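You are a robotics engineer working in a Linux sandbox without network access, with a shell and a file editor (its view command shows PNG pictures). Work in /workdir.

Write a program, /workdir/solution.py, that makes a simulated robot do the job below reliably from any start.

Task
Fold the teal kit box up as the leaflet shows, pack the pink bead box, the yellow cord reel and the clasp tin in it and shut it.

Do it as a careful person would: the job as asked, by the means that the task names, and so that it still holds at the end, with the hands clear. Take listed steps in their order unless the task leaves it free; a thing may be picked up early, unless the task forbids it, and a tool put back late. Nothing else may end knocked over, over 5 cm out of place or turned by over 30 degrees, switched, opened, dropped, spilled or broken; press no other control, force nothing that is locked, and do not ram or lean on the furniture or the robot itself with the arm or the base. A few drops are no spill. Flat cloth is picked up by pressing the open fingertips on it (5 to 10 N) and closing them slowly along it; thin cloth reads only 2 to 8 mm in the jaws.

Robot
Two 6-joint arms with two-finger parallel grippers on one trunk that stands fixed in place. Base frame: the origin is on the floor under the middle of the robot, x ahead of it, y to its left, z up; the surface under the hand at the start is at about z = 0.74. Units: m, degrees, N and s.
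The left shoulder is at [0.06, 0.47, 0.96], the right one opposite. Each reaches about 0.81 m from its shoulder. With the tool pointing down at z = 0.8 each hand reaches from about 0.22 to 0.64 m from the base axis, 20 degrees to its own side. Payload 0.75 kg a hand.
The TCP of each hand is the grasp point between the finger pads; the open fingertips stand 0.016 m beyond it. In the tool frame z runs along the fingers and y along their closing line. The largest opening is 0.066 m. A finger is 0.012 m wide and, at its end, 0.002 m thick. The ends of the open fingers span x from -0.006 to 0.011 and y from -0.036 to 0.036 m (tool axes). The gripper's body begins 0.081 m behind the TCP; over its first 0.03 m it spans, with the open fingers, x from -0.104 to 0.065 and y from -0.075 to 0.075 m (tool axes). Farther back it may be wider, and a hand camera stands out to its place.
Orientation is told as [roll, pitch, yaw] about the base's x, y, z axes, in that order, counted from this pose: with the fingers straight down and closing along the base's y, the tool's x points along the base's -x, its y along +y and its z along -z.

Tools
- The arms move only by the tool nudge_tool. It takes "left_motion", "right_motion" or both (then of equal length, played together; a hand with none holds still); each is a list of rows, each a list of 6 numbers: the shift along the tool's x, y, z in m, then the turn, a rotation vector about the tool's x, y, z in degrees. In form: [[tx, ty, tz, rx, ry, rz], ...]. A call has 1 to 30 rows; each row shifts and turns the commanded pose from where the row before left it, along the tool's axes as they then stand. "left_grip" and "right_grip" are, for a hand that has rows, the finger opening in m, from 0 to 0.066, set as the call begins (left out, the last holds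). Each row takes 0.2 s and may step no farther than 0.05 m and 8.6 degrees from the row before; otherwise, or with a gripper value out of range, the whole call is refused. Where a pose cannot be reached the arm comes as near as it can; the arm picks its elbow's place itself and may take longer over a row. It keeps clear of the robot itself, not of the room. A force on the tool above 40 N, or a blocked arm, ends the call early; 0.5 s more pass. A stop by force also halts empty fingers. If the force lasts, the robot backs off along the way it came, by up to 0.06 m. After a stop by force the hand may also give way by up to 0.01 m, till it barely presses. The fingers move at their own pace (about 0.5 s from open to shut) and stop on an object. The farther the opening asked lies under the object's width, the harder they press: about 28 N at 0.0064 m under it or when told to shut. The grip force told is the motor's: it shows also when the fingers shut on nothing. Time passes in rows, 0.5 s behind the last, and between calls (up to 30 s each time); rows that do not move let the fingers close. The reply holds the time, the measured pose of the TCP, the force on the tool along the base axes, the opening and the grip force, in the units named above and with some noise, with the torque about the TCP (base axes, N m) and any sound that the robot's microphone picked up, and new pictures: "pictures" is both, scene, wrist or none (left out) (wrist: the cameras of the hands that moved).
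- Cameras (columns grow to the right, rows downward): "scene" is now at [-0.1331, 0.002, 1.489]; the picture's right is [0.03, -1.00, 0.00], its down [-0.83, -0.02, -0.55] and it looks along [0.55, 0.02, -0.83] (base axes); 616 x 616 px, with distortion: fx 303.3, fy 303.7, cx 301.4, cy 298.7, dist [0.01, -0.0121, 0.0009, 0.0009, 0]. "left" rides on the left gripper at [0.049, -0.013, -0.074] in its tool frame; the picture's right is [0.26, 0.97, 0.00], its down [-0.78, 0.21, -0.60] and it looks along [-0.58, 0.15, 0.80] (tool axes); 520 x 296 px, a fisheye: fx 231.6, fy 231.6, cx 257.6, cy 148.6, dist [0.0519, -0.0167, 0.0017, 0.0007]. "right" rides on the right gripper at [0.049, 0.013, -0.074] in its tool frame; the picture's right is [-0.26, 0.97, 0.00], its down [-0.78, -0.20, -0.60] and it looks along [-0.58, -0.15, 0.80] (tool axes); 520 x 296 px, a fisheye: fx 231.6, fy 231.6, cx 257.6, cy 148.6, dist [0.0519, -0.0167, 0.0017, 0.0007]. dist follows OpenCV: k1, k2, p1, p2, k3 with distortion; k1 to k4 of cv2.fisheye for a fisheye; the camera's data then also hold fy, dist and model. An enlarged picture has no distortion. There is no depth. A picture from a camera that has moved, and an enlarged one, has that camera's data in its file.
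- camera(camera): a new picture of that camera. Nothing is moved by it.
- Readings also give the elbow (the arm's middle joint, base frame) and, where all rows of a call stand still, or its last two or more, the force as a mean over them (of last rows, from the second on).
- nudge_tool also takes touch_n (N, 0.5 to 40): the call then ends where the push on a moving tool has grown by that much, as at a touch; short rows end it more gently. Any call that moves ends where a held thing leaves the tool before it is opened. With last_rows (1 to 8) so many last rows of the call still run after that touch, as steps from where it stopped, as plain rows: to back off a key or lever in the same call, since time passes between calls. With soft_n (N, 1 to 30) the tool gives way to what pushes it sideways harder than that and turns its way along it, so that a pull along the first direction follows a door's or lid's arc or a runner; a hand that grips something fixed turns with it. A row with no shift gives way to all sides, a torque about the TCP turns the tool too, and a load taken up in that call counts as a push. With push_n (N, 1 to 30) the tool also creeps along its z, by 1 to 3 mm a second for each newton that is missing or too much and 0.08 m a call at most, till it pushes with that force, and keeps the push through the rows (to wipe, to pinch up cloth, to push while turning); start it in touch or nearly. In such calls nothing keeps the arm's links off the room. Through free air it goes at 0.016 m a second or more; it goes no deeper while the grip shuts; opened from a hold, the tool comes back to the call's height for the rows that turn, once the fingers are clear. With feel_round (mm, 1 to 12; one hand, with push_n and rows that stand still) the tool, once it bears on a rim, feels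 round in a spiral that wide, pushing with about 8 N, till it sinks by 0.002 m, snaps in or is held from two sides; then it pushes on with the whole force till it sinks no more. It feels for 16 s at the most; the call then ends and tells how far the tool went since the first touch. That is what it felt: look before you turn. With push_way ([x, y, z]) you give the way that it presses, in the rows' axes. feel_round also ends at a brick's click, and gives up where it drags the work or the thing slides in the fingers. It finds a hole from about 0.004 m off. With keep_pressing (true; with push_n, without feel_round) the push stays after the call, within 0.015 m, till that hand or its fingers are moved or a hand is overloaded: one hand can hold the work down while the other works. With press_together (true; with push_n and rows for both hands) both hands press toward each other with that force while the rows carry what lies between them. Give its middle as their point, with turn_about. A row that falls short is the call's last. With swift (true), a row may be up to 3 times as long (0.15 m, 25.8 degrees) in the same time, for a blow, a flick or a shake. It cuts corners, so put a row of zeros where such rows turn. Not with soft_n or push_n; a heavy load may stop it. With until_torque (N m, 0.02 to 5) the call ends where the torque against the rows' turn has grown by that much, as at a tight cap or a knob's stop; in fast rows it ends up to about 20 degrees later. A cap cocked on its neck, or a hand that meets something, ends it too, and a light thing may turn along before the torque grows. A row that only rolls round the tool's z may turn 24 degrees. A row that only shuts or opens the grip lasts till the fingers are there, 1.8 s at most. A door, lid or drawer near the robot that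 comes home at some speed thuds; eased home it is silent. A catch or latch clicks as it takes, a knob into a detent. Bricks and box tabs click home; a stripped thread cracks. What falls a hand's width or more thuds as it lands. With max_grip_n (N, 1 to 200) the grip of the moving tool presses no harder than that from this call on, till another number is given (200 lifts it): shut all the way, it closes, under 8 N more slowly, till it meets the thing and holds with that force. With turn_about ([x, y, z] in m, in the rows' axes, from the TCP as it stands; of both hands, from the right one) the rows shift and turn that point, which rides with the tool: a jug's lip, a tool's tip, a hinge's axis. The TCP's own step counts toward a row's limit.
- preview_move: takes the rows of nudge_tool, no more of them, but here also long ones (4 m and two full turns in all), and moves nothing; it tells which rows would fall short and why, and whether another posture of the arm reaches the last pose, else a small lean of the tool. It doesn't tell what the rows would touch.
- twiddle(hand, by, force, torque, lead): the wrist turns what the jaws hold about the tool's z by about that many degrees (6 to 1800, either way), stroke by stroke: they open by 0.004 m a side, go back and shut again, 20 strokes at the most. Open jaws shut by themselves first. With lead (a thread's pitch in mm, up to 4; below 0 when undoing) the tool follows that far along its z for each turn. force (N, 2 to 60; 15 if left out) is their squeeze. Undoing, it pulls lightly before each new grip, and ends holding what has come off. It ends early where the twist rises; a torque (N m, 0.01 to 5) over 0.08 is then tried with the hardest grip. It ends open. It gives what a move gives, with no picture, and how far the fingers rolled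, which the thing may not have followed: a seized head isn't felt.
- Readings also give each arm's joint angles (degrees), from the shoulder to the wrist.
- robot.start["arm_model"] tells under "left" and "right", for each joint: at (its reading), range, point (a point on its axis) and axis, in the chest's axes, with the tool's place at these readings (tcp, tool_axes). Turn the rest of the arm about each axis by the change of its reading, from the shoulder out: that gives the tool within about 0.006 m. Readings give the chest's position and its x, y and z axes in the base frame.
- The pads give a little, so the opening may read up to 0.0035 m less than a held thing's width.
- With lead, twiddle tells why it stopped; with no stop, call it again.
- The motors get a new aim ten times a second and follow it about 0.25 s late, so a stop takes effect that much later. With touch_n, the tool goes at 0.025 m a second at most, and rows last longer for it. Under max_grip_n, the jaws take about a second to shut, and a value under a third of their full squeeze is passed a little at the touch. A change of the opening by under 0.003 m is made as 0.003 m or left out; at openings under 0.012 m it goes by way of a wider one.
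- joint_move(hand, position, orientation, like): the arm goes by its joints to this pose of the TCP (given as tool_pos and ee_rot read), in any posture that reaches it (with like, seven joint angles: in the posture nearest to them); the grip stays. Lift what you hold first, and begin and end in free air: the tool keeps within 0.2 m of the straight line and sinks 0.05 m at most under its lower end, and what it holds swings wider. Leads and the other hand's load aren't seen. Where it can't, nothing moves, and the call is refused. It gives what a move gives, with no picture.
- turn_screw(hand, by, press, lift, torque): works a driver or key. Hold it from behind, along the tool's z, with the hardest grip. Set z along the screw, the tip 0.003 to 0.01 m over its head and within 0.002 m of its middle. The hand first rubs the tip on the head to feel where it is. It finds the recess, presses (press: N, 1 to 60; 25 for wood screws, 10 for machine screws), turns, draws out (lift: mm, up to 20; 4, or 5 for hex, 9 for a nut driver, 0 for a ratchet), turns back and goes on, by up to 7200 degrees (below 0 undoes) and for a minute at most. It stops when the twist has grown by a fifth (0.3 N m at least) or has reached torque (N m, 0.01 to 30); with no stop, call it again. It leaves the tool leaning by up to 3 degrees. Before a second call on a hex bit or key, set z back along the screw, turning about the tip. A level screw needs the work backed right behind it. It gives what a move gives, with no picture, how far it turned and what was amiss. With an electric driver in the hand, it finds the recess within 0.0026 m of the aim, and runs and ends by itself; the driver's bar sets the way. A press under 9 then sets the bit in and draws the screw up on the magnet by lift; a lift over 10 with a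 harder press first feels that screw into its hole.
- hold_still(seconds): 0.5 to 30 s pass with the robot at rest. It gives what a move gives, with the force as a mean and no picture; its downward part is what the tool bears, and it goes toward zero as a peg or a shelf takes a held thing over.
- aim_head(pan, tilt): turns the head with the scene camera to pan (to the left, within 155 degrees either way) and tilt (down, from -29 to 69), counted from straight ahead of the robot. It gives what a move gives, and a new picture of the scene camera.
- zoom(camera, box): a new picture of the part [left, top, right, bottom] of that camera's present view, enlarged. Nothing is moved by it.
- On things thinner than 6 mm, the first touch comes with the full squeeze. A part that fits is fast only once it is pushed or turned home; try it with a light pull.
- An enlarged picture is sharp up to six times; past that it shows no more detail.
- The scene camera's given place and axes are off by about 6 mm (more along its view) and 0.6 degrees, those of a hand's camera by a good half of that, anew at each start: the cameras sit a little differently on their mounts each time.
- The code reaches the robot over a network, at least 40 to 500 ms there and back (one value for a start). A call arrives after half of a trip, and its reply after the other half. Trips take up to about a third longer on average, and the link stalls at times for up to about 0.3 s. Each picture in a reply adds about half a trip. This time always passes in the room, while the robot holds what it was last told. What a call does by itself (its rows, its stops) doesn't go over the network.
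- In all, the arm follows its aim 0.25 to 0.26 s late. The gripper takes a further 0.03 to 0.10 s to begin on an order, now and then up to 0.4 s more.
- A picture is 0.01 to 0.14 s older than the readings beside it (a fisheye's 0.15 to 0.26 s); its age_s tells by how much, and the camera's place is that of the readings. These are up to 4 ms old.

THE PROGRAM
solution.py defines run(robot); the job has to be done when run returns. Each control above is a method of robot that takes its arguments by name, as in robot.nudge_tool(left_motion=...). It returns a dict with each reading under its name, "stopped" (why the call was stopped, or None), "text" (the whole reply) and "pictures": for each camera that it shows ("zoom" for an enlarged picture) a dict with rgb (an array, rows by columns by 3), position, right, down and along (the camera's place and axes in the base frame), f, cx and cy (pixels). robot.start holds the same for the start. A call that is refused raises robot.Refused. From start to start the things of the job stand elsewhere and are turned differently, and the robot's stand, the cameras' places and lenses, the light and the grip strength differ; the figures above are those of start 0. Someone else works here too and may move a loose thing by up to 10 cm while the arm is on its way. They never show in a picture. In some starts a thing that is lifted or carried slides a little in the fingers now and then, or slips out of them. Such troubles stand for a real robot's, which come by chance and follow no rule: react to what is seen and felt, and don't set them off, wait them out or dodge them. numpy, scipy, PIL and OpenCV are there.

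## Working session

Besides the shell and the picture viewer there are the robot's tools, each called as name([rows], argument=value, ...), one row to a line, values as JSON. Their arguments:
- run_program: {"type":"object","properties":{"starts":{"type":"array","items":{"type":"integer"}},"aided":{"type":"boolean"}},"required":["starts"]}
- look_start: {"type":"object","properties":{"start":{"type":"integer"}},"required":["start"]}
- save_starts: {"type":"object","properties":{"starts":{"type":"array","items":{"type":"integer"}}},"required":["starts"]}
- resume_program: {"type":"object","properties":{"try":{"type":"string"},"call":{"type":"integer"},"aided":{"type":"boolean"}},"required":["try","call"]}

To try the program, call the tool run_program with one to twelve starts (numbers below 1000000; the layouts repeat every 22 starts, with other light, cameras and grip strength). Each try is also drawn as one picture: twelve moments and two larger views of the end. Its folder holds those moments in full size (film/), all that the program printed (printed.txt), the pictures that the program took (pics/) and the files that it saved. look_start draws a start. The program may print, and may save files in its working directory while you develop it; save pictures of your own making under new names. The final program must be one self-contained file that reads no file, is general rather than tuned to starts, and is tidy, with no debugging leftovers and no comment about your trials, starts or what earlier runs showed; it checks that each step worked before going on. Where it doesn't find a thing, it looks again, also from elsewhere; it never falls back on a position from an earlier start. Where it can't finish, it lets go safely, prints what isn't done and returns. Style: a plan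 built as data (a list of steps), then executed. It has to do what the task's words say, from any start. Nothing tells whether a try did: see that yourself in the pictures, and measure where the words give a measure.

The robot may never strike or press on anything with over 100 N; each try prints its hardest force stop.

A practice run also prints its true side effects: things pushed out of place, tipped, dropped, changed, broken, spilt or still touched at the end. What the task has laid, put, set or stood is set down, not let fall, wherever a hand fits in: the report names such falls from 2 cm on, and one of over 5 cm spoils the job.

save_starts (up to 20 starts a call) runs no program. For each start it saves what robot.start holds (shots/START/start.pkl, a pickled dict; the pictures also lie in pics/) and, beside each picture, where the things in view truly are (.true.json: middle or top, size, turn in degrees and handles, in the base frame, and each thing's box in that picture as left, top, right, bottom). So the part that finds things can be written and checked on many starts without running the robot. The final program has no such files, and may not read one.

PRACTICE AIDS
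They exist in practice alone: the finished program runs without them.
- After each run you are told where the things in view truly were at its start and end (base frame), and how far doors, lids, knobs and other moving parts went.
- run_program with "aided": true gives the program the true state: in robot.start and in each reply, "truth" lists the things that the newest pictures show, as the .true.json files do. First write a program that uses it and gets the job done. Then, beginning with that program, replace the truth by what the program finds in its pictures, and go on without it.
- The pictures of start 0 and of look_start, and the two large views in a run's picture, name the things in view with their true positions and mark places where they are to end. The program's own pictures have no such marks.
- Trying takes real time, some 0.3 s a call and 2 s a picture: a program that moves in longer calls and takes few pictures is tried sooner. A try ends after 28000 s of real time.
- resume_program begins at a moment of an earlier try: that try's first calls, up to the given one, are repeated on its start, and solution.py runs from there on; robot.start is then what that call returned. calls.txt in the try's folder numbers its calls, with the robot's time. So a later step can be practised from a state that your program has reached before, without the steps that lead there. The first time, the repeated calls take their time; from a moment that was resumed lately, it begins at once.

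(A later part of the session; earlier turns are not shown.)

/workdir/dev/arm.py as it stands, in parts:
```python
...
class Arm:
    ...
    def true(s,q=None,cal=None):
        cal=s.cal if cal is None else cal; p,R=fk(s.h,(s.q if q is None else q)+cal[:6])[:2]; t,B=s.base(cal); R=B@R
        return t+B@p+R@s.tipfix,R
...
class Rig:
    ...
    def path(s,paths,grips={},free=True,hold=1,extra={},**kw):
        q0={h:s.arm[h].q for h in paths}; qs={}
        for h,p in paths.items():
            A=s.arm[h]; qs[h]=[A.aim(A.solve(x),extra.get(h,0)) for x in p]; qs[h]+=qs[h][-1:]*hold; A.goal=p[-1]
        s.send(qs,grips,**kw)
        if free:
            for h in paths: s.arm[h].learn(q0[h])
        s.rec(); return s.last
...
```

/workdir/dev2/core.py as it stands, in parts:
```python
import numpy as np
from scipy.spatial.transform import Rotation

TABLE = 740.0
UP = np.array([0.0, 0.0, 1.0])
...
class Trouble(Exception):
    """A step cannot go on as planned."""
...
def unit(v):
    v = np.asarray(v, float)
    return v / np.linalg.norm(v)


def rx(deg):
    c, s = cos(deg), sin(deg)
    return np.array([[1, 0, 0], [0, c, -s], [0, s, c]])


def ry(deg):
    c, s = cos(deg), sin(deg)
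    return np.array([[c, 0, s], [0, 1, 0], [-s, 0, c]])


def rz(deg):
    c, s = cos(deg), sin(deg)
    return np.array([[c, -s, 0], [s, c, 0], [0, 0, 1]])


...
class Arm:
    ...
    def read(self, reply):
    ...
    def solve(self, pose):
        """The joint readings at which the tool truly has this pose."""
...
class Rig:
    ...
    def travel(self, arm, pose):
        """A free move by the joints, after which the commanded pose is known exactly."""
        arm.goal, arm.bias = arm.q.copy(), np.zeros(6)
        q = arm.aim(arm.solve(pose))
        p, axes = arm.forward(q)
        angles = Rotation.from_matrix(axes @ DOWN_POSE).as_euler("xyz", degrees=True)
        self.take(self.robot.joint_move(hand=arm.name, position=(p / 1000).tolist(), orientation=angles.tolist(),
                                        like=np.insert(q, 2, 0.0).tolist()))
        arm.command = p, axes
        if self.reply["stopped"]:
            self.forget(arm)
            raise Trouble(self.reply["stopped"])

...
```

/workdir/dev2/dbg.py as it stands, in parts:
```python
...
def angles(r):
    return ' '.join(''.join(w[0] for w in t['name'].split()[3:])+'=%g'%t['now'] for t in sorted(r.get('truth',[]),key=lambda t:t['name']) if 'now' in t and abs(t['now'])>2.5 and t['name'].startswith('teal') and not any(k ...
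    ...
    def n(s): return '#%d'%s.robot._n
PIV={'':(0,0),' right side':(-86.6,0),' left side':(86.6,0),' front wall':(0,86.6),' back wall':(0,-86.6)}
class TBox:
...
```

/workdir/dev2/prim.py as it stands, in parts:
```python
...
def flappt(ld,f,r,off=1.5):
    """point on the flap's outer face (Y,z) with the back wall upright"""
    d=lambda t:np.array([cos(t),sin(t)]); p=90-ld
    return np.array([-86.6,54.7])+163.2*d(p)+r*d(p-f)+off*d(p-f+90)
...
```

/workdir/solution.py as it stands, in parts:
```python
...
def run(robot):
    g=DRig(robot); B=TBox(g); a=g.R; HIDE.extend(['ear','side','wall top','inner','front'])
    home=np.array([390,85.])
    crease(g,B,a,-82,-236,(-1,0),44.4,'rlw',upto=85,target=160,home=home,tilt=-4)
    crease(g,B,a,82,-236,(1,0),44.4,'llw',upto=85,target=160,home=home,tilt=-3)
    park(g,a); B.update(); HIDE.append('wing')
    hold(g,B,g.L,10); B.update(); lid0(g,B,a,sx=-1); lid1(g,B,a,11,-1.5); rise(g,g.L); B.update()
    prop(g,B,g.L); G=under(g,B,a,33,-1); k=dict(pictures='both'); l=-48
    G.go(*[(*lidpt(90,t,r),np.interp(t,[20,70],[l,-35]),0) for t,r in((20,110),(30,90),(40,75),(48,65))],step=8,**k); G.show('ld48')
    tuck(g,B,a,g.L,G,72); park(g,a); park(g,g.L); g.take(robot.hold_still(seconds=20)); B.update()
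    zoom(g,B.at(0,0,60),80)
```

View /workdir/tmp/a.png

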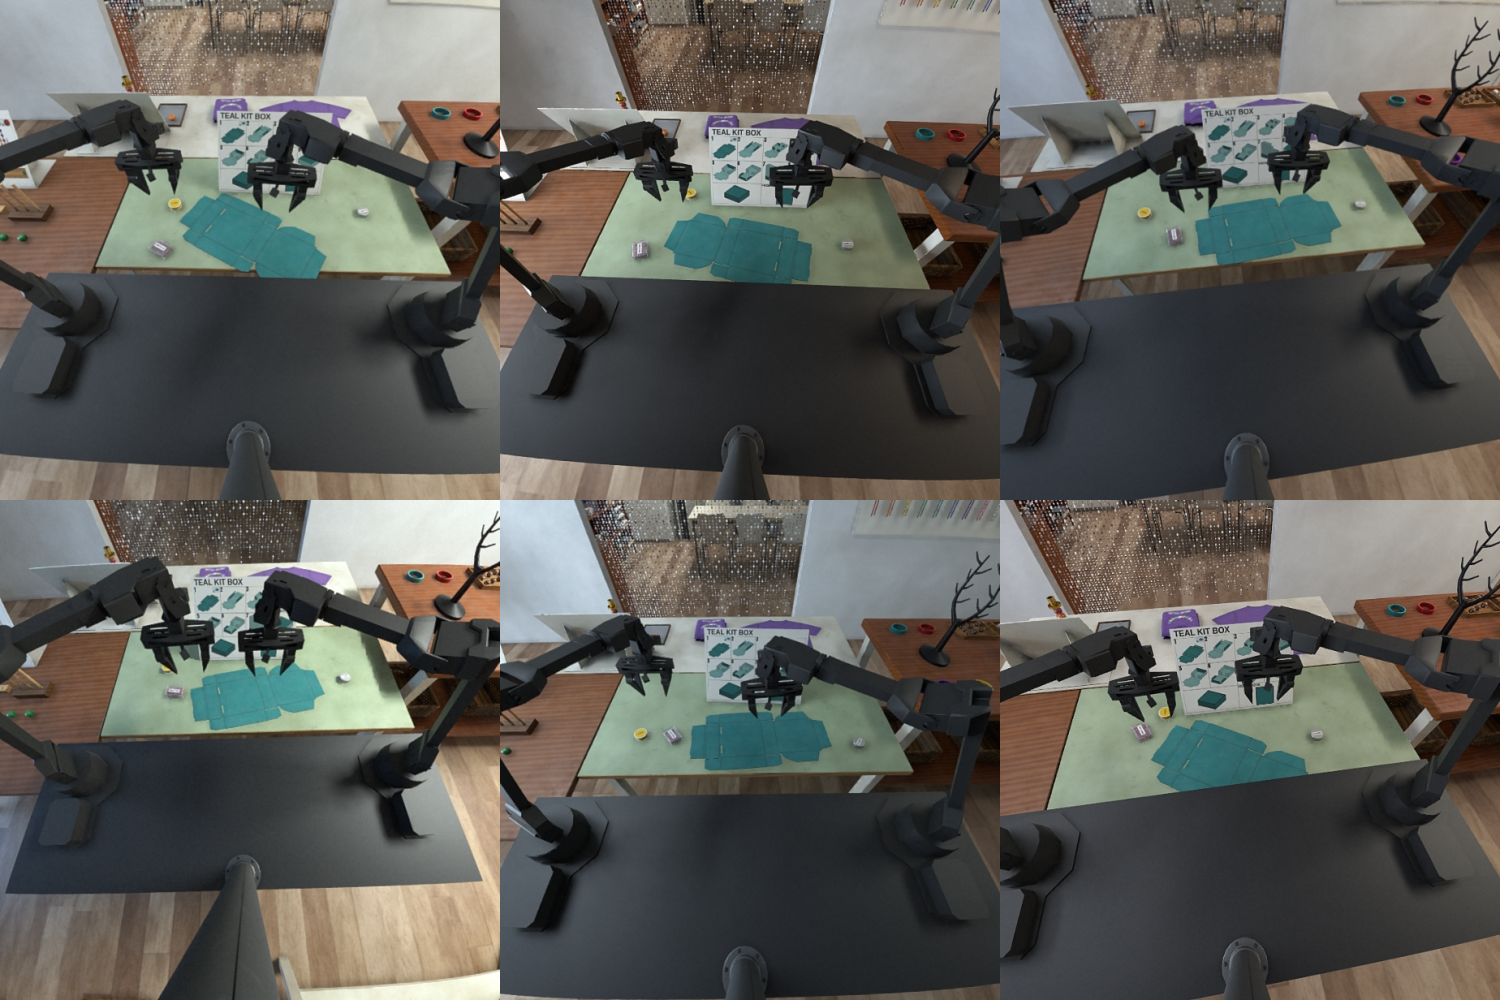

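```bash
cd /workdir && python3 - <<'E'
import sys; sys.path.insert(0,'dev')
import json,glob,numpy as np,pickle,cv2
from vis import proj
np.set_printoptions(precision=2,suppress=True,linewidth=200)
st=pickle.load(open('shots/0/start.pkl','rb')); print({k:{a:b for a,b in v.items() if a in('f','fy','dist','model','cx')} for k,v in st['pictures'].items()})
for s in range(22):
    st=pickle.load(open(f'shots/{s}/start.pkl','rb')); o=f'{s:2d}'
    for cam in('scene','left','right'):
        im=st['pictures'][cam]['rgb'].astype('f4'); 
        if cam=='scene': im=im[200:340,150:500]
        r,g,b=im[...,0],im[...,1],im[...,2]; t=(np.minimum(g,b)-r)/(np.maximum(g,b)+25)
        teal=t>.3; tab=(g>r*1.06)&(g>b*1.03)&(g>90)&(t<.12)
        o+=f' {cam[0]} teal {np.median(im[teal],0).astype(int) if teal.sum()>50 else None} tab {np.median(im[tab],0).astype(int) if tab.sum()>50 else None}'
    print(o)
print([t for f in glob.glob('shots/*/pics/*.true.json') for t in json.load(open(f))['things'] if t['name']=='leaflet'][:3])
E
```

```text
{'scene': {'f': 303.3, 'cx': 301.4, 'fy': 303.7, 'dist': array([ 0.01, -0.01,  0.  ,  0.  ,  0.  ]), 'model': 'radial'}, 'right': {'f': 231.6, 'cx': 257.6, 'fy': 231.6, 'dist': array([ 0.05, -0.02,  0.  ,  0.  ]), 'model': 'fisheye'}, 'left': {'f': 231.6, 'cx': 257.6, 'fy': 231.6, 'dist': array([ 0.05, -0.02,  0.  ,  0.  ]), 'model': 'fisheye'}}
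 0 s teal [ 59 125 127] tab [157 177 149] l teal [ 62 128 130] tab [153 171 147] r teal [ 53 115 116] tab [146 165 141]
 1 s teal [47 96 98] tab [123 139 116] l teal [ 49 107 112] tab [145 166 144] r teal [39 86 89] tab [103 114  93]
 2 s teal [ 51 108 112] tab [135 153 129] l teal [ 57 125 132] tab [145 170 151] r teal [ 64 132 138] tab [166 185 162]
 3 s teal [ 54 111 108] tab [139 154 121] l teal [46 95 92] tab [117 128 102] r teal [ 51 105 102] tab [139 150 119]
 4 s teal [ 49 105 106] tab [127 147 123] l teal [ 59 125 127] tab [142 163 140] r teal [ 59 120 118] tab [150 162 131]
 5 s teal [ 51 107 111] tab [134 151 128] l teal [ 70 144 153] tab [170 193 174] r teal [ 57 121 126] tab [151 170 146]
 6 s teal [ 52 105 102] tab [126 139 115] l teal [ 50 107 105] tab [130 149 127] r teal [ 51 111 112] tab [139 158 131]
 7 s teal [ 46 106 113] tab [115 138 117] l teal [ 56 122 128] tab [159 185 165] r teal [ 49 105 107] tab [127 140 116]
 8 s teal [ 50 113 120] tab [134 157 137] l teal [ 59 126 136] tab [158 178 161] r teal [ 57 128 142] tab [149 174 159]
 9 s teal [ 53 117 125] tab [140 163 144] l teal [ 53 121 129] tab [145 173 154] r teal [ 60 134 139] tab [167 193 165]
10 s teal [46 97 97] tab [121 136 111] l teal [ 55 104 100] tab [106 117 100] r teal [ 44 102 111] tab [124 148 132]
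11 s teal [ 70 147 147] tab [161 184 157] l teal [ 79 158 156] tab [170 191 161] r teal [ 73 151 151] tab [173 194 162]
12 s teal [ 50 105 107] tab [133 150 125] l teal [ 56 116 117] tab [144 161 138] r teal [ 52 112 117] tab [148 166 144]
13 s teal [ 52 110 117] tab [140 158 136] l teal [ 49 108 116] tab [138 163 145] r teal [ 51 112 121] tab [139 160 141]
14 s teal [ 43  95 101] tab [115 136 117] l teal [ 45  94 100] tab [142 156 138] r teal [ 50 101 105] tab [133 145 121]
15 s teal [47 98 97] tab [128 142 118] l teal [ 54 107 105] tab [143 157 133] r teal [39 85 84] tab [115 127 103]
16 s teal [ 53 110 112] tab [136 150 124] l teal [ 56 124 130] tab [172 203 178] r teal [ 56 117 121] tab [139 155 131]
17 s teal [ 56 117 119] tab [145 163 136] l teal [ 70 144 147] tab [174 196 168] r teal [ 46 103 107] tab [126 146 127]
18 s teal [ 62 129 125] tab [163 181 144] l teal [ 57 116 110] tab [140 154 126] r teal [ 65 133 127] tab [162 178 143]
19 s teal [ 51 105 107] tab [135 147 121] l teal [ 59 123 125] tab [162 178 151] r teal [ 69 142 150] tab [183 201 174]
20 s teal [38 87 95] tab [108 131 118] l teal [ 41  91 100] tab [131 155 140] r teal [39 90 99] tab [104 119 103]
21 s teal [ 51 106 107] tab [139 151 124] l teal [ 55 118 124] tab [154 177 157] r teal [ 63 126 128] tab [163 176 147]
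[]
```

```bash
mkdir -p /workdir/dev3 && cd /workdir && cat > dev3/p2_card.py <<'E'
THICK = 3.0
HALF, SIDE, WALL, TOP, INNER, LID, WING, FLAP = 86.6, 53.2, 52.9, 6.8, 57.7, 163.2, 44.4, 45.0


def both_halves(half):
    return half + [(-x, y) for x, y in half[::-1]]


# name: parent, a point of its crease, the way from there to its free edge, its outline in the flat blank.
# The box's X runs across it and its Y toward the front wall.
PANELS = {
    "floor": (None, (0, 0), (0, 1), both_halves([(86.6, -86.6), (86.6, 86.6)])),
    "front wall": ("floor", (0, 86.6), (0, 1), both_halves([(87.3, 86.6), (87.3, 139.5)])),
    "wall top": ("front wall", (0, 139.5), (0, 1), both_halves([(84, 139.5), (84, 146.3)])),
    "inner wall": ("wall top", (0, 146.3), (0, 1),
                   both_halves([(84, 146.3), (81, 197.2), (63, 197.2), (61.5, 200.4), (32.5, 200.4), (31, 197.2)])),
    "back wall": ("floor", (0, -86.6), (0, -1), both_halves([(87.3, -86.6), (87.3, -139.8)])),
    "lid": ("back wall", (0, -139.8), (0, -1), both_halves([(82, -139.8), (82, -303)])),
    "flap": ("lid", (0, -303), (0, -1), both_halves([(77.5, -303), (65, -348)])),
}
HANDED = {1: "left", -1: "right"}
for way, hand in HANDED.items():
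    for part, (parent, crease, outward, outline) in {
        "side": ("floor", (86.6, 0), (1, 0), [(86.6, -83.2), (139.8, -83.2), (139.8, 83.2), (86.6, 83.2)]),
        "front ear": (hand + " side", (113, 83.2), (0, 1),
                      [(89.5, 83.2), (89.5, 142.7), (126.5, 142.7), (137.6, 123.5), (137.6, 83.2)]),
        "back ear": (hand + " side", (113, -83.2), (0, -1),
                     [(89.5, -83.2), (89.5, -142.7), (126.5, -142.7), (137.6, -123.5), (137.6, -83.2)]),
        "wing": ("lid", (82, -236), (1, 0), [(82, -145.6), (89.5, -147.2), (96.5, -151.3), (108, -163.5),
                                             (116.5, -176.5), (126.4, -194), (126.4, -278), (82, -296.4)]),
    }.items():
        PANELS[f"{hand} {part}"] = (parent, (way * crease[0], crease[1]), (way * outward[0], outward[1]),
                                    [(way * x, y) for x, y in outline])
NAMES = list(PANELS)
SLOTS = [[(way * 29.5, 78), (way * 66, 78), (way * 66, 82.6), (way * 29.5, 82.6)] for way in HANDED]


class Blank:
    """The die-cut shape: which panel lies at a point of the flat blank, and points along its cut edges."""
    CORNER, CELL = np.array([-150.0, -360.0]), 0.25

    def __init__(self):
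        self.chart = np.full((2300, 1200), -1, np.int16)
        outlines = [(index, index, np.array(panel[3])) for index, panel in enumerate(PANELS.values())]
        outlines += [(0, -1, np.array(slot)) for slot in SLOTS]
        for _, label, outline in outlines:
            cv2.fillPoly(self.chart, [np.int32((outline - self.CORNER) / self.CELL)], label)
        rows = []
        for index, _, outline in outlines:
            for a, b in zip(outline, np.roll(outline, -1, 0)):
                along, count = unit(b - a), int(np.linalg.norm(b - a) / 3.5)
                across = 0.6 * np.array([along[1], -along[0]])
                for point in a + np.outer((np.arange(count) + 0.5) / max(count, 1), b - a):
                    if sorted(self.panel_at(np.array([point + across, point - across]))) == [-1, index]:
                        rows += [[index, *point, z, *along, 0] for z in (0, THICK)]
        rows = np.array(rows)
        self.owner, self.points, self.along = rows[:, 0].astype(int), rows[:, 1:4], rows[:, 4:]

    def panel_at(self, points):
        cell = np.clip((points[:, :2] - self.CORNER) / self.CELL, 0, [1199, 2299]).astype(int)
        return self.chart[cell[:, 1], cell[:, 0]]


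class Box:
    """The box as it stands: x, y and turn of its floor, then the angle of every crease."""
    blank = Blank()

    def __init__(self, state):
        self.state = np.array(state, float)
        self.middle, self.turn = np.r_[self.state[:2], TABLE], self.state[2]
        self.axes = rz(self.turn)
        turns, shifts = [self.axes], [self.middle]
        for name in NAMES[1:]:
            parent, crease, outward, _ = PANELS[name]
            index, pivot = NAMES.index(parent), np.array([*crease, THICK / 2])
            fold = rx(outward[1] * self[name]) if outward[1] else ry(-outward[0] * self[name])
            shifts.append(shifts[index] + turns[index] @ (pivot - fold @ pivot))
            turns.append(turns[index] @ fold)
        self.turns, self.shifts = np.array(turns), np.array(shifts)

    def __getitem__(self, name):
        return self.state[2 + NAMES.index(name)]

    def folded(self, angles):
        state = self.state.copy()
        for name, angle in angles.items():
            state[2 + NAMES.index(name)] = angle
        return Box(state)

    def placed(self, x, y, turn):
        return Box(np.r_[x, y, turn, self.state[3:]])

    def at(self, x, y, z):
        return self.middle + self.axes @ [x, y, z]

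    def way(self, x, y, z=0.0):
        return self.axes @ unit([x, y, z])

    def local(self, points):
        return (points - self.middle) @ self.axes

    def carry(self, owner, points):
        """Where points of the flat blank now are."""
        return np.einsum("nij,nj->ni", self.turns[owner], points) + self.shifts[owner]

    def outlines(self):
        return [np.insert(np.array(panel[3]), 2, THICK / 2, 1) @ turn.T + shift
                for panel, turn, shift in zip(PANELS.values(), self.turns, self.shifts)]

    def cast(self, eye, rays):
        """For each ray: how far it goes to the card, and whether it meets a teal face there."""
        reach, teal = np.full(len(rays), np.inf), np.zeros(len(rays), bool)
        for index, (turn, shift) in enumerate(zip(self.turns, self.shifts)):
            origin, way = (eye - shift) @ turn, rays @ turn
            rate = np.where(abs(way[:, 2]) < 1e-3, 1e-3, way[:, 2])
            depths = np.sort([-origin[2] / rate, (THICK - origin[2]) / rate], 0)
            entry, leave = (self.blank.panel_at(origin + way * depth[:, None]) for depth in depths)
            depth = np.where(entry == index, depths[0], depths.mean(0))
            hit = ((entry == index) | (leave == index)) & (depth > 0) & (depth < reach)
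            reach[hit], teal[hit] = depth[hit], entry[hit] >= 0
        return reach, teal

    def borders(self, view, pose, panels=None):
        """The points of cut edges where a view should show teal end, and the way out of the teal in its pixels."""
        blank = self.blank
        chosen = np.arange(len(blank.owner)) if panels is None else np.flatnonzero(np.isin(blank.owner, panels))
        points = self.carry(blank.owner[chosen], blank.points[chosen])
        shown = view.holds(view.pixels(points, pose))
        chosen, points = chosen[shown], points[shown]
        rays = points - pose[0]
        depth = np.linalg.norm(rays, axis=1)
        across = np.cross(rays, self.carry(blank.owner[chosen], blank.points[chosen] + blank.along[chosen]) - points)
        steep = np.linalg.norm(across, axis=1) / depth
        across *= (1.1 / view.focal[0] / np.maximum(steep, 1e-3))[:, None]
        reach, teal = (a.reshape(2, -1) for a in self.cast(pose[0], np.r_[rays + across, rays - across] / np.r_[depth, depth][:, None]))
        good = (teal[0] != teal[1]) & (reach.min(0) > depth - 8) & (steep > 0.3)
        out = view.pixels(points + across * np.where(teal[0], -1, 1)[:, None], pose) - view.pixels(points, pose)
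        along = view.pixels(self.carry(blank.owner[chosen], blank.points[chosen] + blank.along[chosen]), pose)
        normal = (along - view.pixels(points, pose)) @ [[0, 1], [-1, 0]]
        normal *= (np.sign((normal * out).sum(1)) / np.maximum(np.linalg.norm(normal, axis=1), 1e-6))[:, None]
        return chosen[good], normal[good]

    def pixels(self, view, pose, chosen):
        return view.pixels(self.carry(self.blank.owner[chosen], self.blank.points[chosen]), pose)
E
cat > dev3/p3_sight.py <<'E'
CELL = 2.0
GROUND = np.stack(np.meshgrid(np.arange(100, 900, CELL), np.arange(-760, 760, CELL), [0.0], indexing="ij"), -1)[:, :, 0]
ITEMS = {"pink bead box": (70.0, 48.0, 20.0), "yellow cord reel": (50.0, 50.0, 19.0), "clasp tin": (46.0, 46.0, 18.0)}


class View:
    """A picture and the pose of its camera."""

    def __init__(self, picture):
        self.rgb = cv2.GaussianBlur(np.asarray(picture["rgb"], np.float32), (0, 0), 0.6)
        axes = np.column_stack([picture[key] for key in ("right", "down", "along")])
        self.pose = 1000 * np.array(picture["position"]), Rotation.from_matrix(axes).as_matrix()
        self.focal = np.array([picture["f"], picture.get("fy", picture["f"])])
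        self.centre = np.array([picture["cx"], picture["cy"]])
        self.fisheye = picture["dist"] if picture.get("model") == "fisheye" else None
        self.teal = np.maximum(self.rgb[..., 1] - 1.15 * self.rgb[..., 0], -5)

    def pixels(self, points, pose=None):
        eye, axes = pose or self.pose
        seen = (points - eye) @ axes
        if self.fisheye is None:
            return self.centre + self.focal * seen[..., :2] / np.maximum(seen[..., 2:], 1)
        off = np.maximum(np.hypot(seen[..., 0], seen[..., 1]), 1e-6)
        angle = np.minimum(np.arctan2(off, seen[..., 2]), 1.5)
        angle = angle * np.polyval(np.r_[self.fisheye[::-1], 1], angle**2)
        return self.centre + self.focal * seen[..., :2] * (angle / off)[..., None]

    def holds(self, pixels):
        return ((pixels > 3) & (pixels < np.array(self.teal.shape[::-1]) - 4)).all(-1)

    @staticmethod
    def sample(image, pixels):
        return cv2.remap(image, np.float32(pixels), None, cv2.INTER_LINEAR, borderMode=cv2.BORDER_REPLICATE)

    def drops(self, pixels, normals, reach):
        """How steeply the teal fades at steps of half a pixel along each normal."""
        steps = np.arange(-reach - 1, reach + 1.1, 0.5)
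        profile = self.sample(self.teal, pixels[:, None] + steps[:, None] * normals[:, None])
        return steps[2:-2], (profile[:, :-4] - profile[:, 4:]) / (np.maximum(profile[:, :-4], 0) + 12)

    def edges(self, pixels, normals, reach):
        """The nearest place along each normal where teal ends, and whether there is one."""
        steps, drop = self.drops(pixels, normals, reach)
        rows = np.arange(len(pixels))
        best = np.argmax(np.minimum(drop, 0.45) * (1 - 0.4 * abs(steps) / reach), 1)
        near = np.clip(best[:, None] + np.arange(-5, 6), 0, len(steps) - 1)
        profile = self.sample(self.teal, pixels[:, None] + steps[near][..., None] * normals[:, None])
        fall = np.maximum(-np.diff(profile), 0) ** 3 + 1e-9
        offset = (fall * (steps[near][:, 1:] - 0.25)).sum(1) / fall.sum(1)
        return pixels + offset[:, None] * normals, (drop[rows, best] > 0.28) & (profile.max(1) > 14)

    def from_above(self, height):
        """The picture laid on the ground grid, as masks of what it shows there."""
        pixels = self.pixels(GROUND + (TABLE + height) * UP)
        red, green, blue = np.moveaxis(self.sample(self.rgb, pixels) * self.holds(pixels)[..., None], -1, 0) + 1
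        red, blue = red / green, blue / green
        greenish = (abs(red - 0.86) < 0.09) & (abs(blue - 0.85) < 0.11) & (green > 70)
        if greenish.sum() < 200:
            raise Trouble("the table is not in view")
        red, blue = red / np.median(red[greenish]), blue / np.median(blue[greenish])
        lit = green > 0.42 * np.median(green[greenish])
        teal = (red < 0.76) & (green > 20)
        table = (abs(red - 1) < 0.065) & (abs(blue - 1) < 0.09) & lit
        return {"teal": teal, "table": table, "other": lit & ~teal & ~table & ((red > 1.05) | (blue < 0.8)),
                "yellow": (blue < 0.65) & (red > 1.15), "pink": (red > 1.3) & (blue > 1.2)}


def align(views, setting, start, spread, reaches):
    """Tunes the numbers from which `setting` makes a box and the views' poses, till its cut edges lie on theirs.

    Returns the numbers, their uncertainty, and the share of each view's expected edges that fit."""
    numbers, blank = np.array(start, float), Box.blank
    for reach in reaches:
        box, poses = setting(numbers)
        matches, expected = [], []
        for view, pose in zip(views, poses):
            chosen, normals = box.borders(view, pose)
            expected.append(max(len(chosen), 1))
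            found, good = view.edges(box.pixels(view, pose, chosen), normals, reach) if len(chosen) else (normals, [])
            matches.append((chosen[good], normals[good], found[good]))

        def misses(values):
            moved, places = setting(values)
            points = moved.carry(blank.owner, blank.points)
            return np.concatenate([((view.pixels(points[chosen], place) - found) * normals).sum(1)
                                   for view, place, (chosen, normals, found) in zip(views, places, matches)])

        miss = misses(numbers)
        slopes = np.column_stack([(misses(numbers + step) - miss) / 0.02 for step in 0.02 * np.eye(len(numbers))])
        change = np.zeros(len(numbers))
        for scale in np.geomspace(reach, max(0.2 * reach, 0.7), 5):
            weights = 0.2 / (1 + ((miss + slopes @ change) / scale) ** 2) ** 2
            firmness = slopes.T @ (slopes * weights[:, None]) + np.diag(1 / spread**2)
            change = -np.linalg.solve(firmness, slopes.T @ (weights * miss) + (numbers - start) / spread**2)
        numbers += change
    fits = np.split(abs(miss + slopes @ change) < 1.3, np.cumsum([len(match[0]) for match in matches])[:-1])
    return numbers, np.sqrt(np.diag(np.linalg.inv(firmness))), np.array([fit.sum() for fit in fits]) / expected


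def agreement(box, views, panels):
    """How well these panels' edges lie on edges in the views."""
    total = 0.0
    for view in views:
        chosen, normals = box.borders(view, view.pose, panels)
        if len(chosen):
            total += (np.clip(view.drops(box.pixels(view, view.pose, chosen), normals, 2)[1].max(1), 0, 0.5) - 0.12).sum()
    return total


def shadow(box, eye):
    """The cells of the ground grid that the box covers, seen from `eye`."""
    mask = np.zeros(GROUND.shape[:2], np.uint8)
    for outline in box.outlines():
        spots = eye + (outline - eye) * (TABLE - eye[2]) / (outline[:, 2:] - eye[2])
        cv2.fillPoly(mask, [np.int32(np.round((spots - GROUND[0, 0])[:, 1::-1] / CELL))], 1)
    return mask


def largest(mask):
    _, labels, stats, _ = cv2.connectedComponentsWithStats(np.uint8(mask))
    return labels == 1 + np.argmax(np.r_[stats[1:, cv2.CC_STAT_AREA], 0])


def locate(box, view, turns):
    """The box, folded as it is, where its outline best covers the teal in the view."""
    ground = view.from_above(0)
    votes = np.float32(ground["teal"]) - ground["table"] - ground["other"]
    best = 0.0, None
    for turn in turns:
        mask = shadow(box.placed(500, 0, turn), view.pose[0])
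        score = fftconvolve(votes, mask[::-1, ::-1], "same")
        peak = np.unravel_index(np.argmax(score), score.shape)
        if score[peak] / mask.sum() > best[0]:
            best = score[peak] / mask.sum(), box.placed(*(GROUND[peak][:2] - CELL), turn)
    if best[0] < 0.35:
        raise Trouble("the box is not in view")
    return best[1]


def find_items(view):
    """The middle and the turn of each thing to pack that the view shows standing free on the table."""
    ground, found = view.from_above(9.5), {}
    blobs = cv2.morphologyEx(np.uint8(ground["other"]), cv2.MORPH_CLOSE, np.ones((3, 3)))
    blobs = cv2.morphologyEx(ndimage.binary_fill_holes(blobs).astype(np.uint8), cv2.MORPH_OPEN, np.ones((4, 4)))
    for contour in cv2.findContours(blobs, cv2.RETR_EXTERNAL, cv2.CHAIN_APPROX_SIMPLE)[0]:
        hull = cv2.convexHull(contour)
        if not 1100 < cv2.contourArea(hull) * CELL**2 < 6000:
            continue
        inside = cv2.fillPoly(np.zeros_like(blobs), [hull], 1)
        ring = cv2.dilate(inside, np.ones((11, 11))) > cv2.dilate(inside, np.ones((5, 5)))
        free, inside = (ground["table"] | ground["teal"])[ring].mean(), inside > 0
        name = ("yellow cord reel" if ground["yellow"][inside].mean() > 0.2 else
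                "pink bead box" if ground["pink"][inside].mean() > 0.08 else "clasp tin")
        length, width, _ = ITEMS[name]
        _, sizes, turn = cv2.minAreaRect(np.float32(GROUND[inside][:, :2]))
        score = free - max(abs(max(sizes) - length - 8), abs(min(sizes) - width - 4)) / 100
        if free > 0.6 and score > max(0.5, found.get(name, (0,))[0]):
            found[name] = score, GROUND[inside].mean(0) + TABLE * UP, turn + 90 * (sizes[0] < sizes[1])
    return {name: entry[1:] for name, entry in found.items()}


def table_depth(view):
    """From where to where the table is free straight ahead: its near edge and the leaflet's foot."""
    ground = view.from_above(0)
    free = largest(cv2.morphologyEx(np.uint8(ground["table"] | ground["teal"]), cv2.MORPH_OPEN, np.ones((4, 4))))
    x, y = GROUND[:, 0, 0], GROUND[0, :, 1]
    near = np.median(x[free[:, abs(y) < 200].argmax(0)])
    beyond = ground["other"] & ~free & (x > near + 150)[:, None]
    feet = np.where(beyond.any(0), x[beyond.argmax(0)], x[-1])
    return near, np.percentile(feet[abs(y) < 200], 15)
E
python3 - <<'E'
src=open('/workdir/dev2/core.py').read()
src=src.replace('import numpy as np\nfrom scipy.spatial.transform import Rotation\n','import cv2\nimport numpy as np\nfrom scipy import ndimage\nfrom scipy.signal import fftconvolve\nfrom scipy.spatial.transform import Rotation\n')
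open('/workdir/dev3/p1_core.py','w').write(src)
E
cat > dev3/build.py <<'E'
import glob
def text(): return '\n\n'.join(open(f).read() for f in sorted(glob.glob('/workdir/dev3/p[0-9]_*.py')))
open('/workdir/dev3/whole.py','w').write(text())
E
python3 dev3/build.py && cat > tmp/t1.py <<'E'
import sys,time,json,glob,pickle; sys.path.insert(0,'/workdir/dev3')
from whole import *
np.set_printoptions(precision=1,suppress=True,linewidth=200)
print(len(Box.blank.owner))
for s in range(22):
    st=pickle.load(open(f'shots/{s}/start.pkl','rb')); T={t['name']:t for f in glob.glob(f'shots/{s}/pics/*.true.json') for t in json.load(open(f))['things']}
    v=View(st['pictures']['scene']); t0=time.time()
    b=locate(Box(np.zeros(2+len(NAMES))),v,range(0,360,6)); t1=time.time()
    x,sg,fit=align([v],lambda x:(b.placed(*x),[v.pose]),b.state[:3],np.array([20,20,5.]),(6,4,3,2))
    t=T['teal kit box']; tr=np.r_[1000*np.array(t['centre'][:2]),(t['yaw']-180)%360]
    it=find_items(v)
    print(s,b.state[:3]-x,x-tr,fit,'%.1f %.2f'%(t1-t0,time.time()-t1),np.array(table_depth(v)),*[f"{n[:3]}{(p[:2]-1000*np.array(T[n]['centre'][:2])).round()}"+('%.0f'%((a-T[n]['yaw']+90)%180-90) if n[0]=='p' else '') for n,(p,a) in it.items()])
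E
python3 tmp/t1.py
```

```text
1288
0 [-1.4 -1.7 -0.3] [ 7.4 -8.3  0.3] [0.8] 2.1 0.11 [100. 252.] yel[ 9. -7.] cla[ 19. -14.]
1 [-1.5 -2.2  0.3] [14.5 -1.8 -0.3] [0.9] 2.1 0.11 [498. 650.] yel[27. -2.] cla[-33. 779.]
2 [-1.6 -1.3 -2.6] [-0.4  6.3 -0.4] [0.9] 2.0 0.09 [520. 672.] yel[2. 7.] cla[6. 1.]
3 [-4.  -0.2  2.6] [19.  -9.8 -0.6] [0.9] 2.0 0.09 [100. 252.] yel[25. -3.] cla[ 26. -15.]
4 [-0.7 -1.8 -0.7] [ 9.7 -7.2 -0.3] [0.9] 1.9 0.10 [100. 256.] cla[20. -8.] yel[ 10. -10.]
5 [-2.8 -1.9  0.7] [-1.2 -7.1 -0.7] [0.9] 2.1 0.09 [100. 252.] yel[ 4. -9.] cla[  4. -11.]
6 [-4.3 -1.4  2.2] [ 4.3 -7.6 -0.2] [0.9] 2.0 0.09 [600. 754.] yel[10. -8.] pin[ 9. -9.]1
7 [-1.2 -1.1 -1.6] [-11.8   9.1   0.6] [0.9] 1.9 0.09 [298. 668.] cla[-2.  9.]
8 [-0.8 -0.9 -0.5] [-1.2 -9.1  0.5] [0.9] 2.0 0.08 [598. 750.] yel[ 7. -0.] cla[-123.  648.]
9 [-1.  -0.6  2.4] [ 9.   2.6 -0.4] [0.7] 1.9 0.08 [100. 582.] yel[18. 10.] cla[15. -2.]
10 [-2.4 -0.9  1.5] [ 2.4 -5.1 -0.5] [0.9] 1.9 0.08 [258. 618.] yel[12. -3.] cla[  6. -14.] pin[10. -1.]-0
11 [-1.9 -3.9  0.8] [5.9 5.9 0.2] [0.9] 2.0 0.08 [262. 640.] cla[20. -4.]
12 [-1.5 -1.2 -0.7] [ 1.5 -1.8 -0.3] [0.9] 1.9 0.09 [226. 566.] cla[ 6. -3.] yel[ 6. -4.]
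13 [-1.7 -0.9 -0.4] [-0.3 -4.1  0.4] [0.9] 1.9 0.09 [260. 618.] cla[ 17. -11.]
14 [-1.5 -2.4  2. ] [7.5 5.4 0. ] [0.9] 1.8 0.08 [314. 674.] yel[10. 17.] cla[17. -2.]
15 [ 2.  -2.7 -1.6] [16.   3.7  0.6] [0.7] 1.9 0.09 [236. 590.] yel[26. 15.] cla[-119.  645.]
16 [-1.  -2.3 -2.8] [ -1.  -11.7  -0.2] [0.8] 2.0 0.09 [100. 252.] yel[  3. -10.] cla[  3. -16.]
17 [ 0.3 -2.8 -0.9] [ 9.7  8.8 -0.1] [0.9] 2.0 0.09 [266.  617.4] cla[20.  1.] yel[17. 17.]
18 [-2.3 -0.9  1. ] [17.3 -3.1  0. ] [0.9] 2.1 0.09 [274. 644.] yel[20.  0.] cla[28. -8.]
19 [-3.1 -2.5  1.9] [-10.9  -0.5   0.1] [0.6] 2.0 0.09 [432. 584.] yel[-8.  3.] pin[-8. -0.]1 cla[-8.  2.]
20 [-2.6 -2.1  1.4] [   7.6  -11.9 -360.4] [0.9] 2.0 0.09 [264. 626.] yel[12. -8.] cla[-174.  745.]
21 [ 0.5 -1.6 -1.2] [ 2.5 -3.4  0.2] [0.9] 2.1 0.10 [100. 252.] cla[12. -6.] yel[ 5. -3.]
```

```bash
cd /workdir && cat > tmp/t2.py <<'E'
import sys,time,json,glob,pickle; sys.path.insert(0,'/workdir/dev3')
from whole import *
ims=[]
for s in (0,1,8,15):
    st=pickle.load(open(f'shots/{s}/start.pkl','rb')); v=View(st['pictures']['scene']); g=v.from_above(9.5)
    rgb=v.sample(v.rgb,v.pixels(GROUND+749.5*UP)).astype('u1'); m=np.zeros_like(rgb)
    for k,c in(('teal',(0,128,128)),('table',(90,160,90)),('other',(255,255,255)),('yellow',(255,255,0)),('pink',(255,0,255))): m[g[k]]=c
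    ims.append(np.hstack([rgb[::-1,::-1],m[::-1,::-1]])[60:-20])
cv2.imwrite('tmp/a.png',np.vstack(ims)[...,::-1])
E
python3 tmp/t2.py
```

```text
(no output)
```

View /workdir/tmp/a.png

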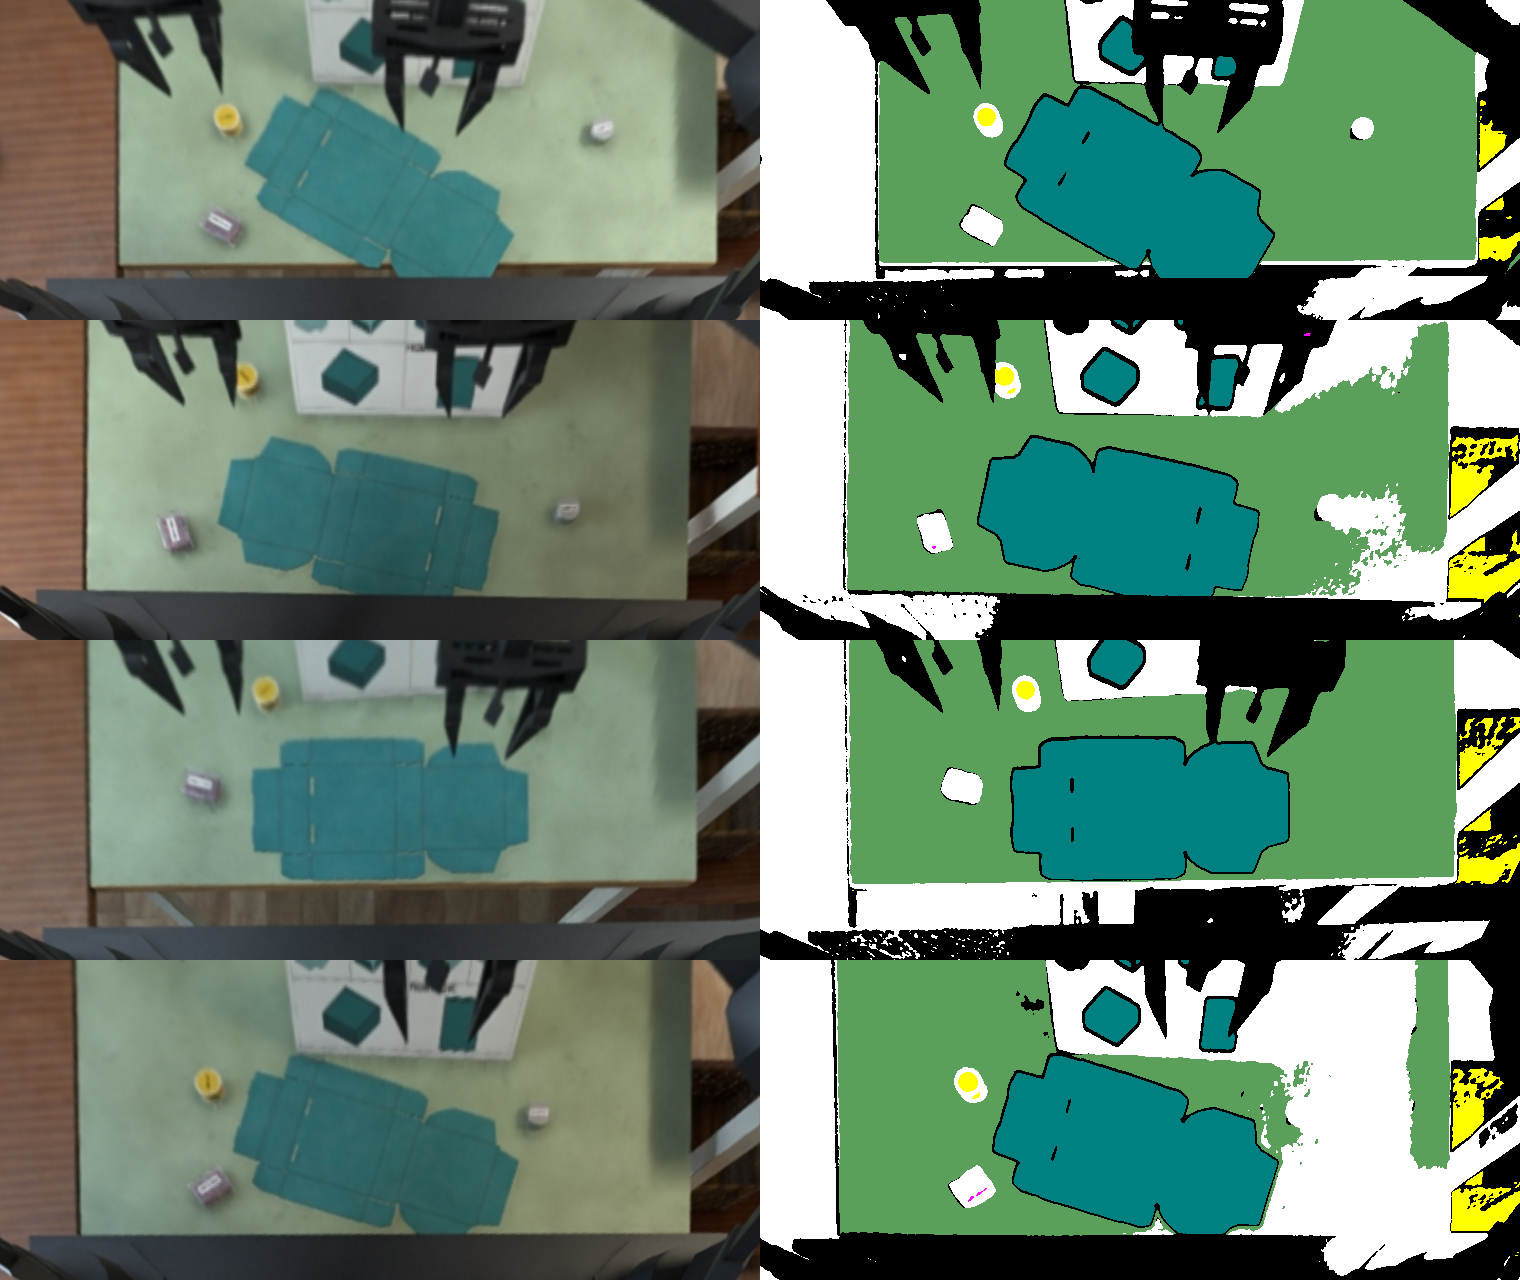

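```bash
cd /workdir && python3 - <<'E'
p='dev3/p3_sight.py'; s=open(p).read()
a=s.index('        red, blue = red / green, blue / green'); b=s.index('def align')
s=s[:a]+'''        tint, warmth, teal = np.sqrt(red * blue) / green, red / blue, (red < 0.64 * np.minimum(green, blue * 1.1)) & (green > 20)
        greenish = (abs(tint - 0.86) < 0.07) & (abs(warmth - 1.03) < 0.2) & (green > 70)
        if greenish.sum() < 200:
            raise Trouble("the table is not in view")
        tint, warmth = tint / np.median(tint[greenish]), warmth / np.median(warmth[greenish])
        lit = green > 0.42 * np.median(green[greenish])
        yellow = lit & (warmth > 1.5) & (tint < 1)
        return {"teal": teal, "table": lit & (abs(tint - 1) < 0.06) & (abs(warmth - 1) < 0.3), "yellow": yellow,
                "other": lit & (tint > 1.075) | yellow, "pink": lit & (tint > 1.25), "tint": tint}


'''+s[b:]
a=s.index('def table_depth')
s=s[:a]+'''def table_depth(view):
    """From where to where the table is free straight ahead: its near edge and the leaflet's foot."""
    ground = view.from_above(0)
    free = largest(cv2.morphologyEx(np.uint8(ground["table"] | ground["teal"]), cv2.MORPH_CLOSE, np.ones((3, 3))))
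    x, ahead = GROUND[:, 0, 0], abs(GROUND[0, :, 1]) < 220
    near = np.percentile(x[free[:, ahead].argmax(0)], 75)
    leaflet = largest(ground["other"] & (x > near + 200)[:, None] & ahead)
    return near, np.percentile(x[leaflet.argmax(0)][leaflet.any(0)], 20) if leaflet.any() else x[-1]
'''
open(p,'w').write(s)
E
python3 dev3/build.py; sed -i 's/range(0,360,6)/range(0,360,12)/; s/b.state\[:3\]-x,//' tmp/t1.py; python3 tmp/t1.py; python3 tmp/t2.py
```

```text
1288
0 [ 7.4 -8.3  0.3] [0.8] 1.2 0.11 [256. 624.] yel[10. -7.] cla[ 18. -13.] pin[ 7. -6.]-2
1 [14.5 -1.8 -0.3] [0.9] 1.0 0.08 [236. 598.] yel[28. -1.] cla[14. -6.] pin[23.  6.]-0
2 [  -0.4    6.3 -360.4] [0.9] 1.0 0.09 [246. 578.] yel[5. 7.] cla[4. 4.] pin[ 3. 10.]4
3 [19.  -9.8 -0.6] [0.9] 1.1 0.09 [268. 636.] yel[26. -3.] cla[ 25. -14.] pin[21. -3.]2
4 [ 9.7 -7.2 -0.3] [0.9] 0.9 0.08 [262. 630.] pin[ 8. -8.]1 cla[19. -7.] yel[10. -9.]
5 [-1.2 -7.1 -0.7] [0.9] 0.8 0.07 [300. 676.] yel[ 6. -8.] cla[ 2. -9.] pin[ 1. -6.]-1
6 [ 4.3 -7.6 -0.2] [0.9] 0.9 0.08 [307. 680.] yel[11. -8.] pin[10. -7.]2 cla[10. -9.]
7 [-11.8   9.1   0.6] [0.9] 1.0 0.09 [292. 666.] pin[-9.  9.]7 cla[-3. 10.]
8 [-1.2 -9.1  0.5] [0.9] 1.1 0.09 [300. 674.] yel[ 9. -0.] pin[-0. -0.]1
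9 [ 9.   2.6 -0.4] [0.7] 1.1 0.09 [226. 582.] yel[20. 12.] pin[13.  9.]1 cla[15. -1.]
10 [ 2.5 -5.1 -0.5] [0.9] 0.9 0.09 [254. 618.] yel[13. -2.] cla[  5. -13.] pin[10. -0.]-0
11 [5.9 5.9 0.2] [0.9] 1.1 0.10 [256. 636.] cla[20. -3.] pin[ 7. 11.]7
12 [   1.5   -1.8 -360.3] [0.9] 1.1 0.09 [224. 564.] pin[ 3. -4.]-2 cla[5. 1.] yel[10. -1.]
13 [  -0.4   -4.1 -359.6] [0.9] 1.1 0.09 [252. 614.] cla[15. -7.] pin[-2.  0.]2
14 [ 7.5  5.4 -0. ] [0.9] 1.1 0.08 [308. 682.] yel[15. 20.] pin[ 9. 14.]-0 cla[17. -1.]
15 [16.   3.9  0.6] [0.6] 1.0 0.10 [236. 594.] yel[27. 16.] cla[28. -5.] pin[18. 14.]-0
16 [ -1.  -11.7  -0.1] [0.8] 1.1 0.09 [298. 662.] yel[  4. -10.] pin[  2. -11.]3 cla[  3. -15.]
17 [   9.7    8.8 -360.1] [0.9] 1.1 0.09 [260. 642.] pin[17. 15.]0 cla[20.  2.] yel[18. 18.]
18 [17.3 -3.   0. ] [0.9] 1.1 0.09 [268. 642.] yel[21.  1.] cla[27. -6.] pin[17. -1.]1
19 [-10.9  -0.5   0. ] [0.6] 1.2 0.09 [212. 518.] yel[-8.  1.] pin[-7. -0.]1 cla[-8.  3.]
20 [   7.6  -11.9 -360.4] [0.9] 1.2 0.09 [258. 624.] yel[15. -6.] cla[ 16. -17.] pin[ 9. -7.]-1
21 [ 2.5 -3.5  0.2] [0.9] 1.2 0.09 [304. 672.] cla[10. -4.] pin[ 4. -4.]2 yel[9. 1.]
```

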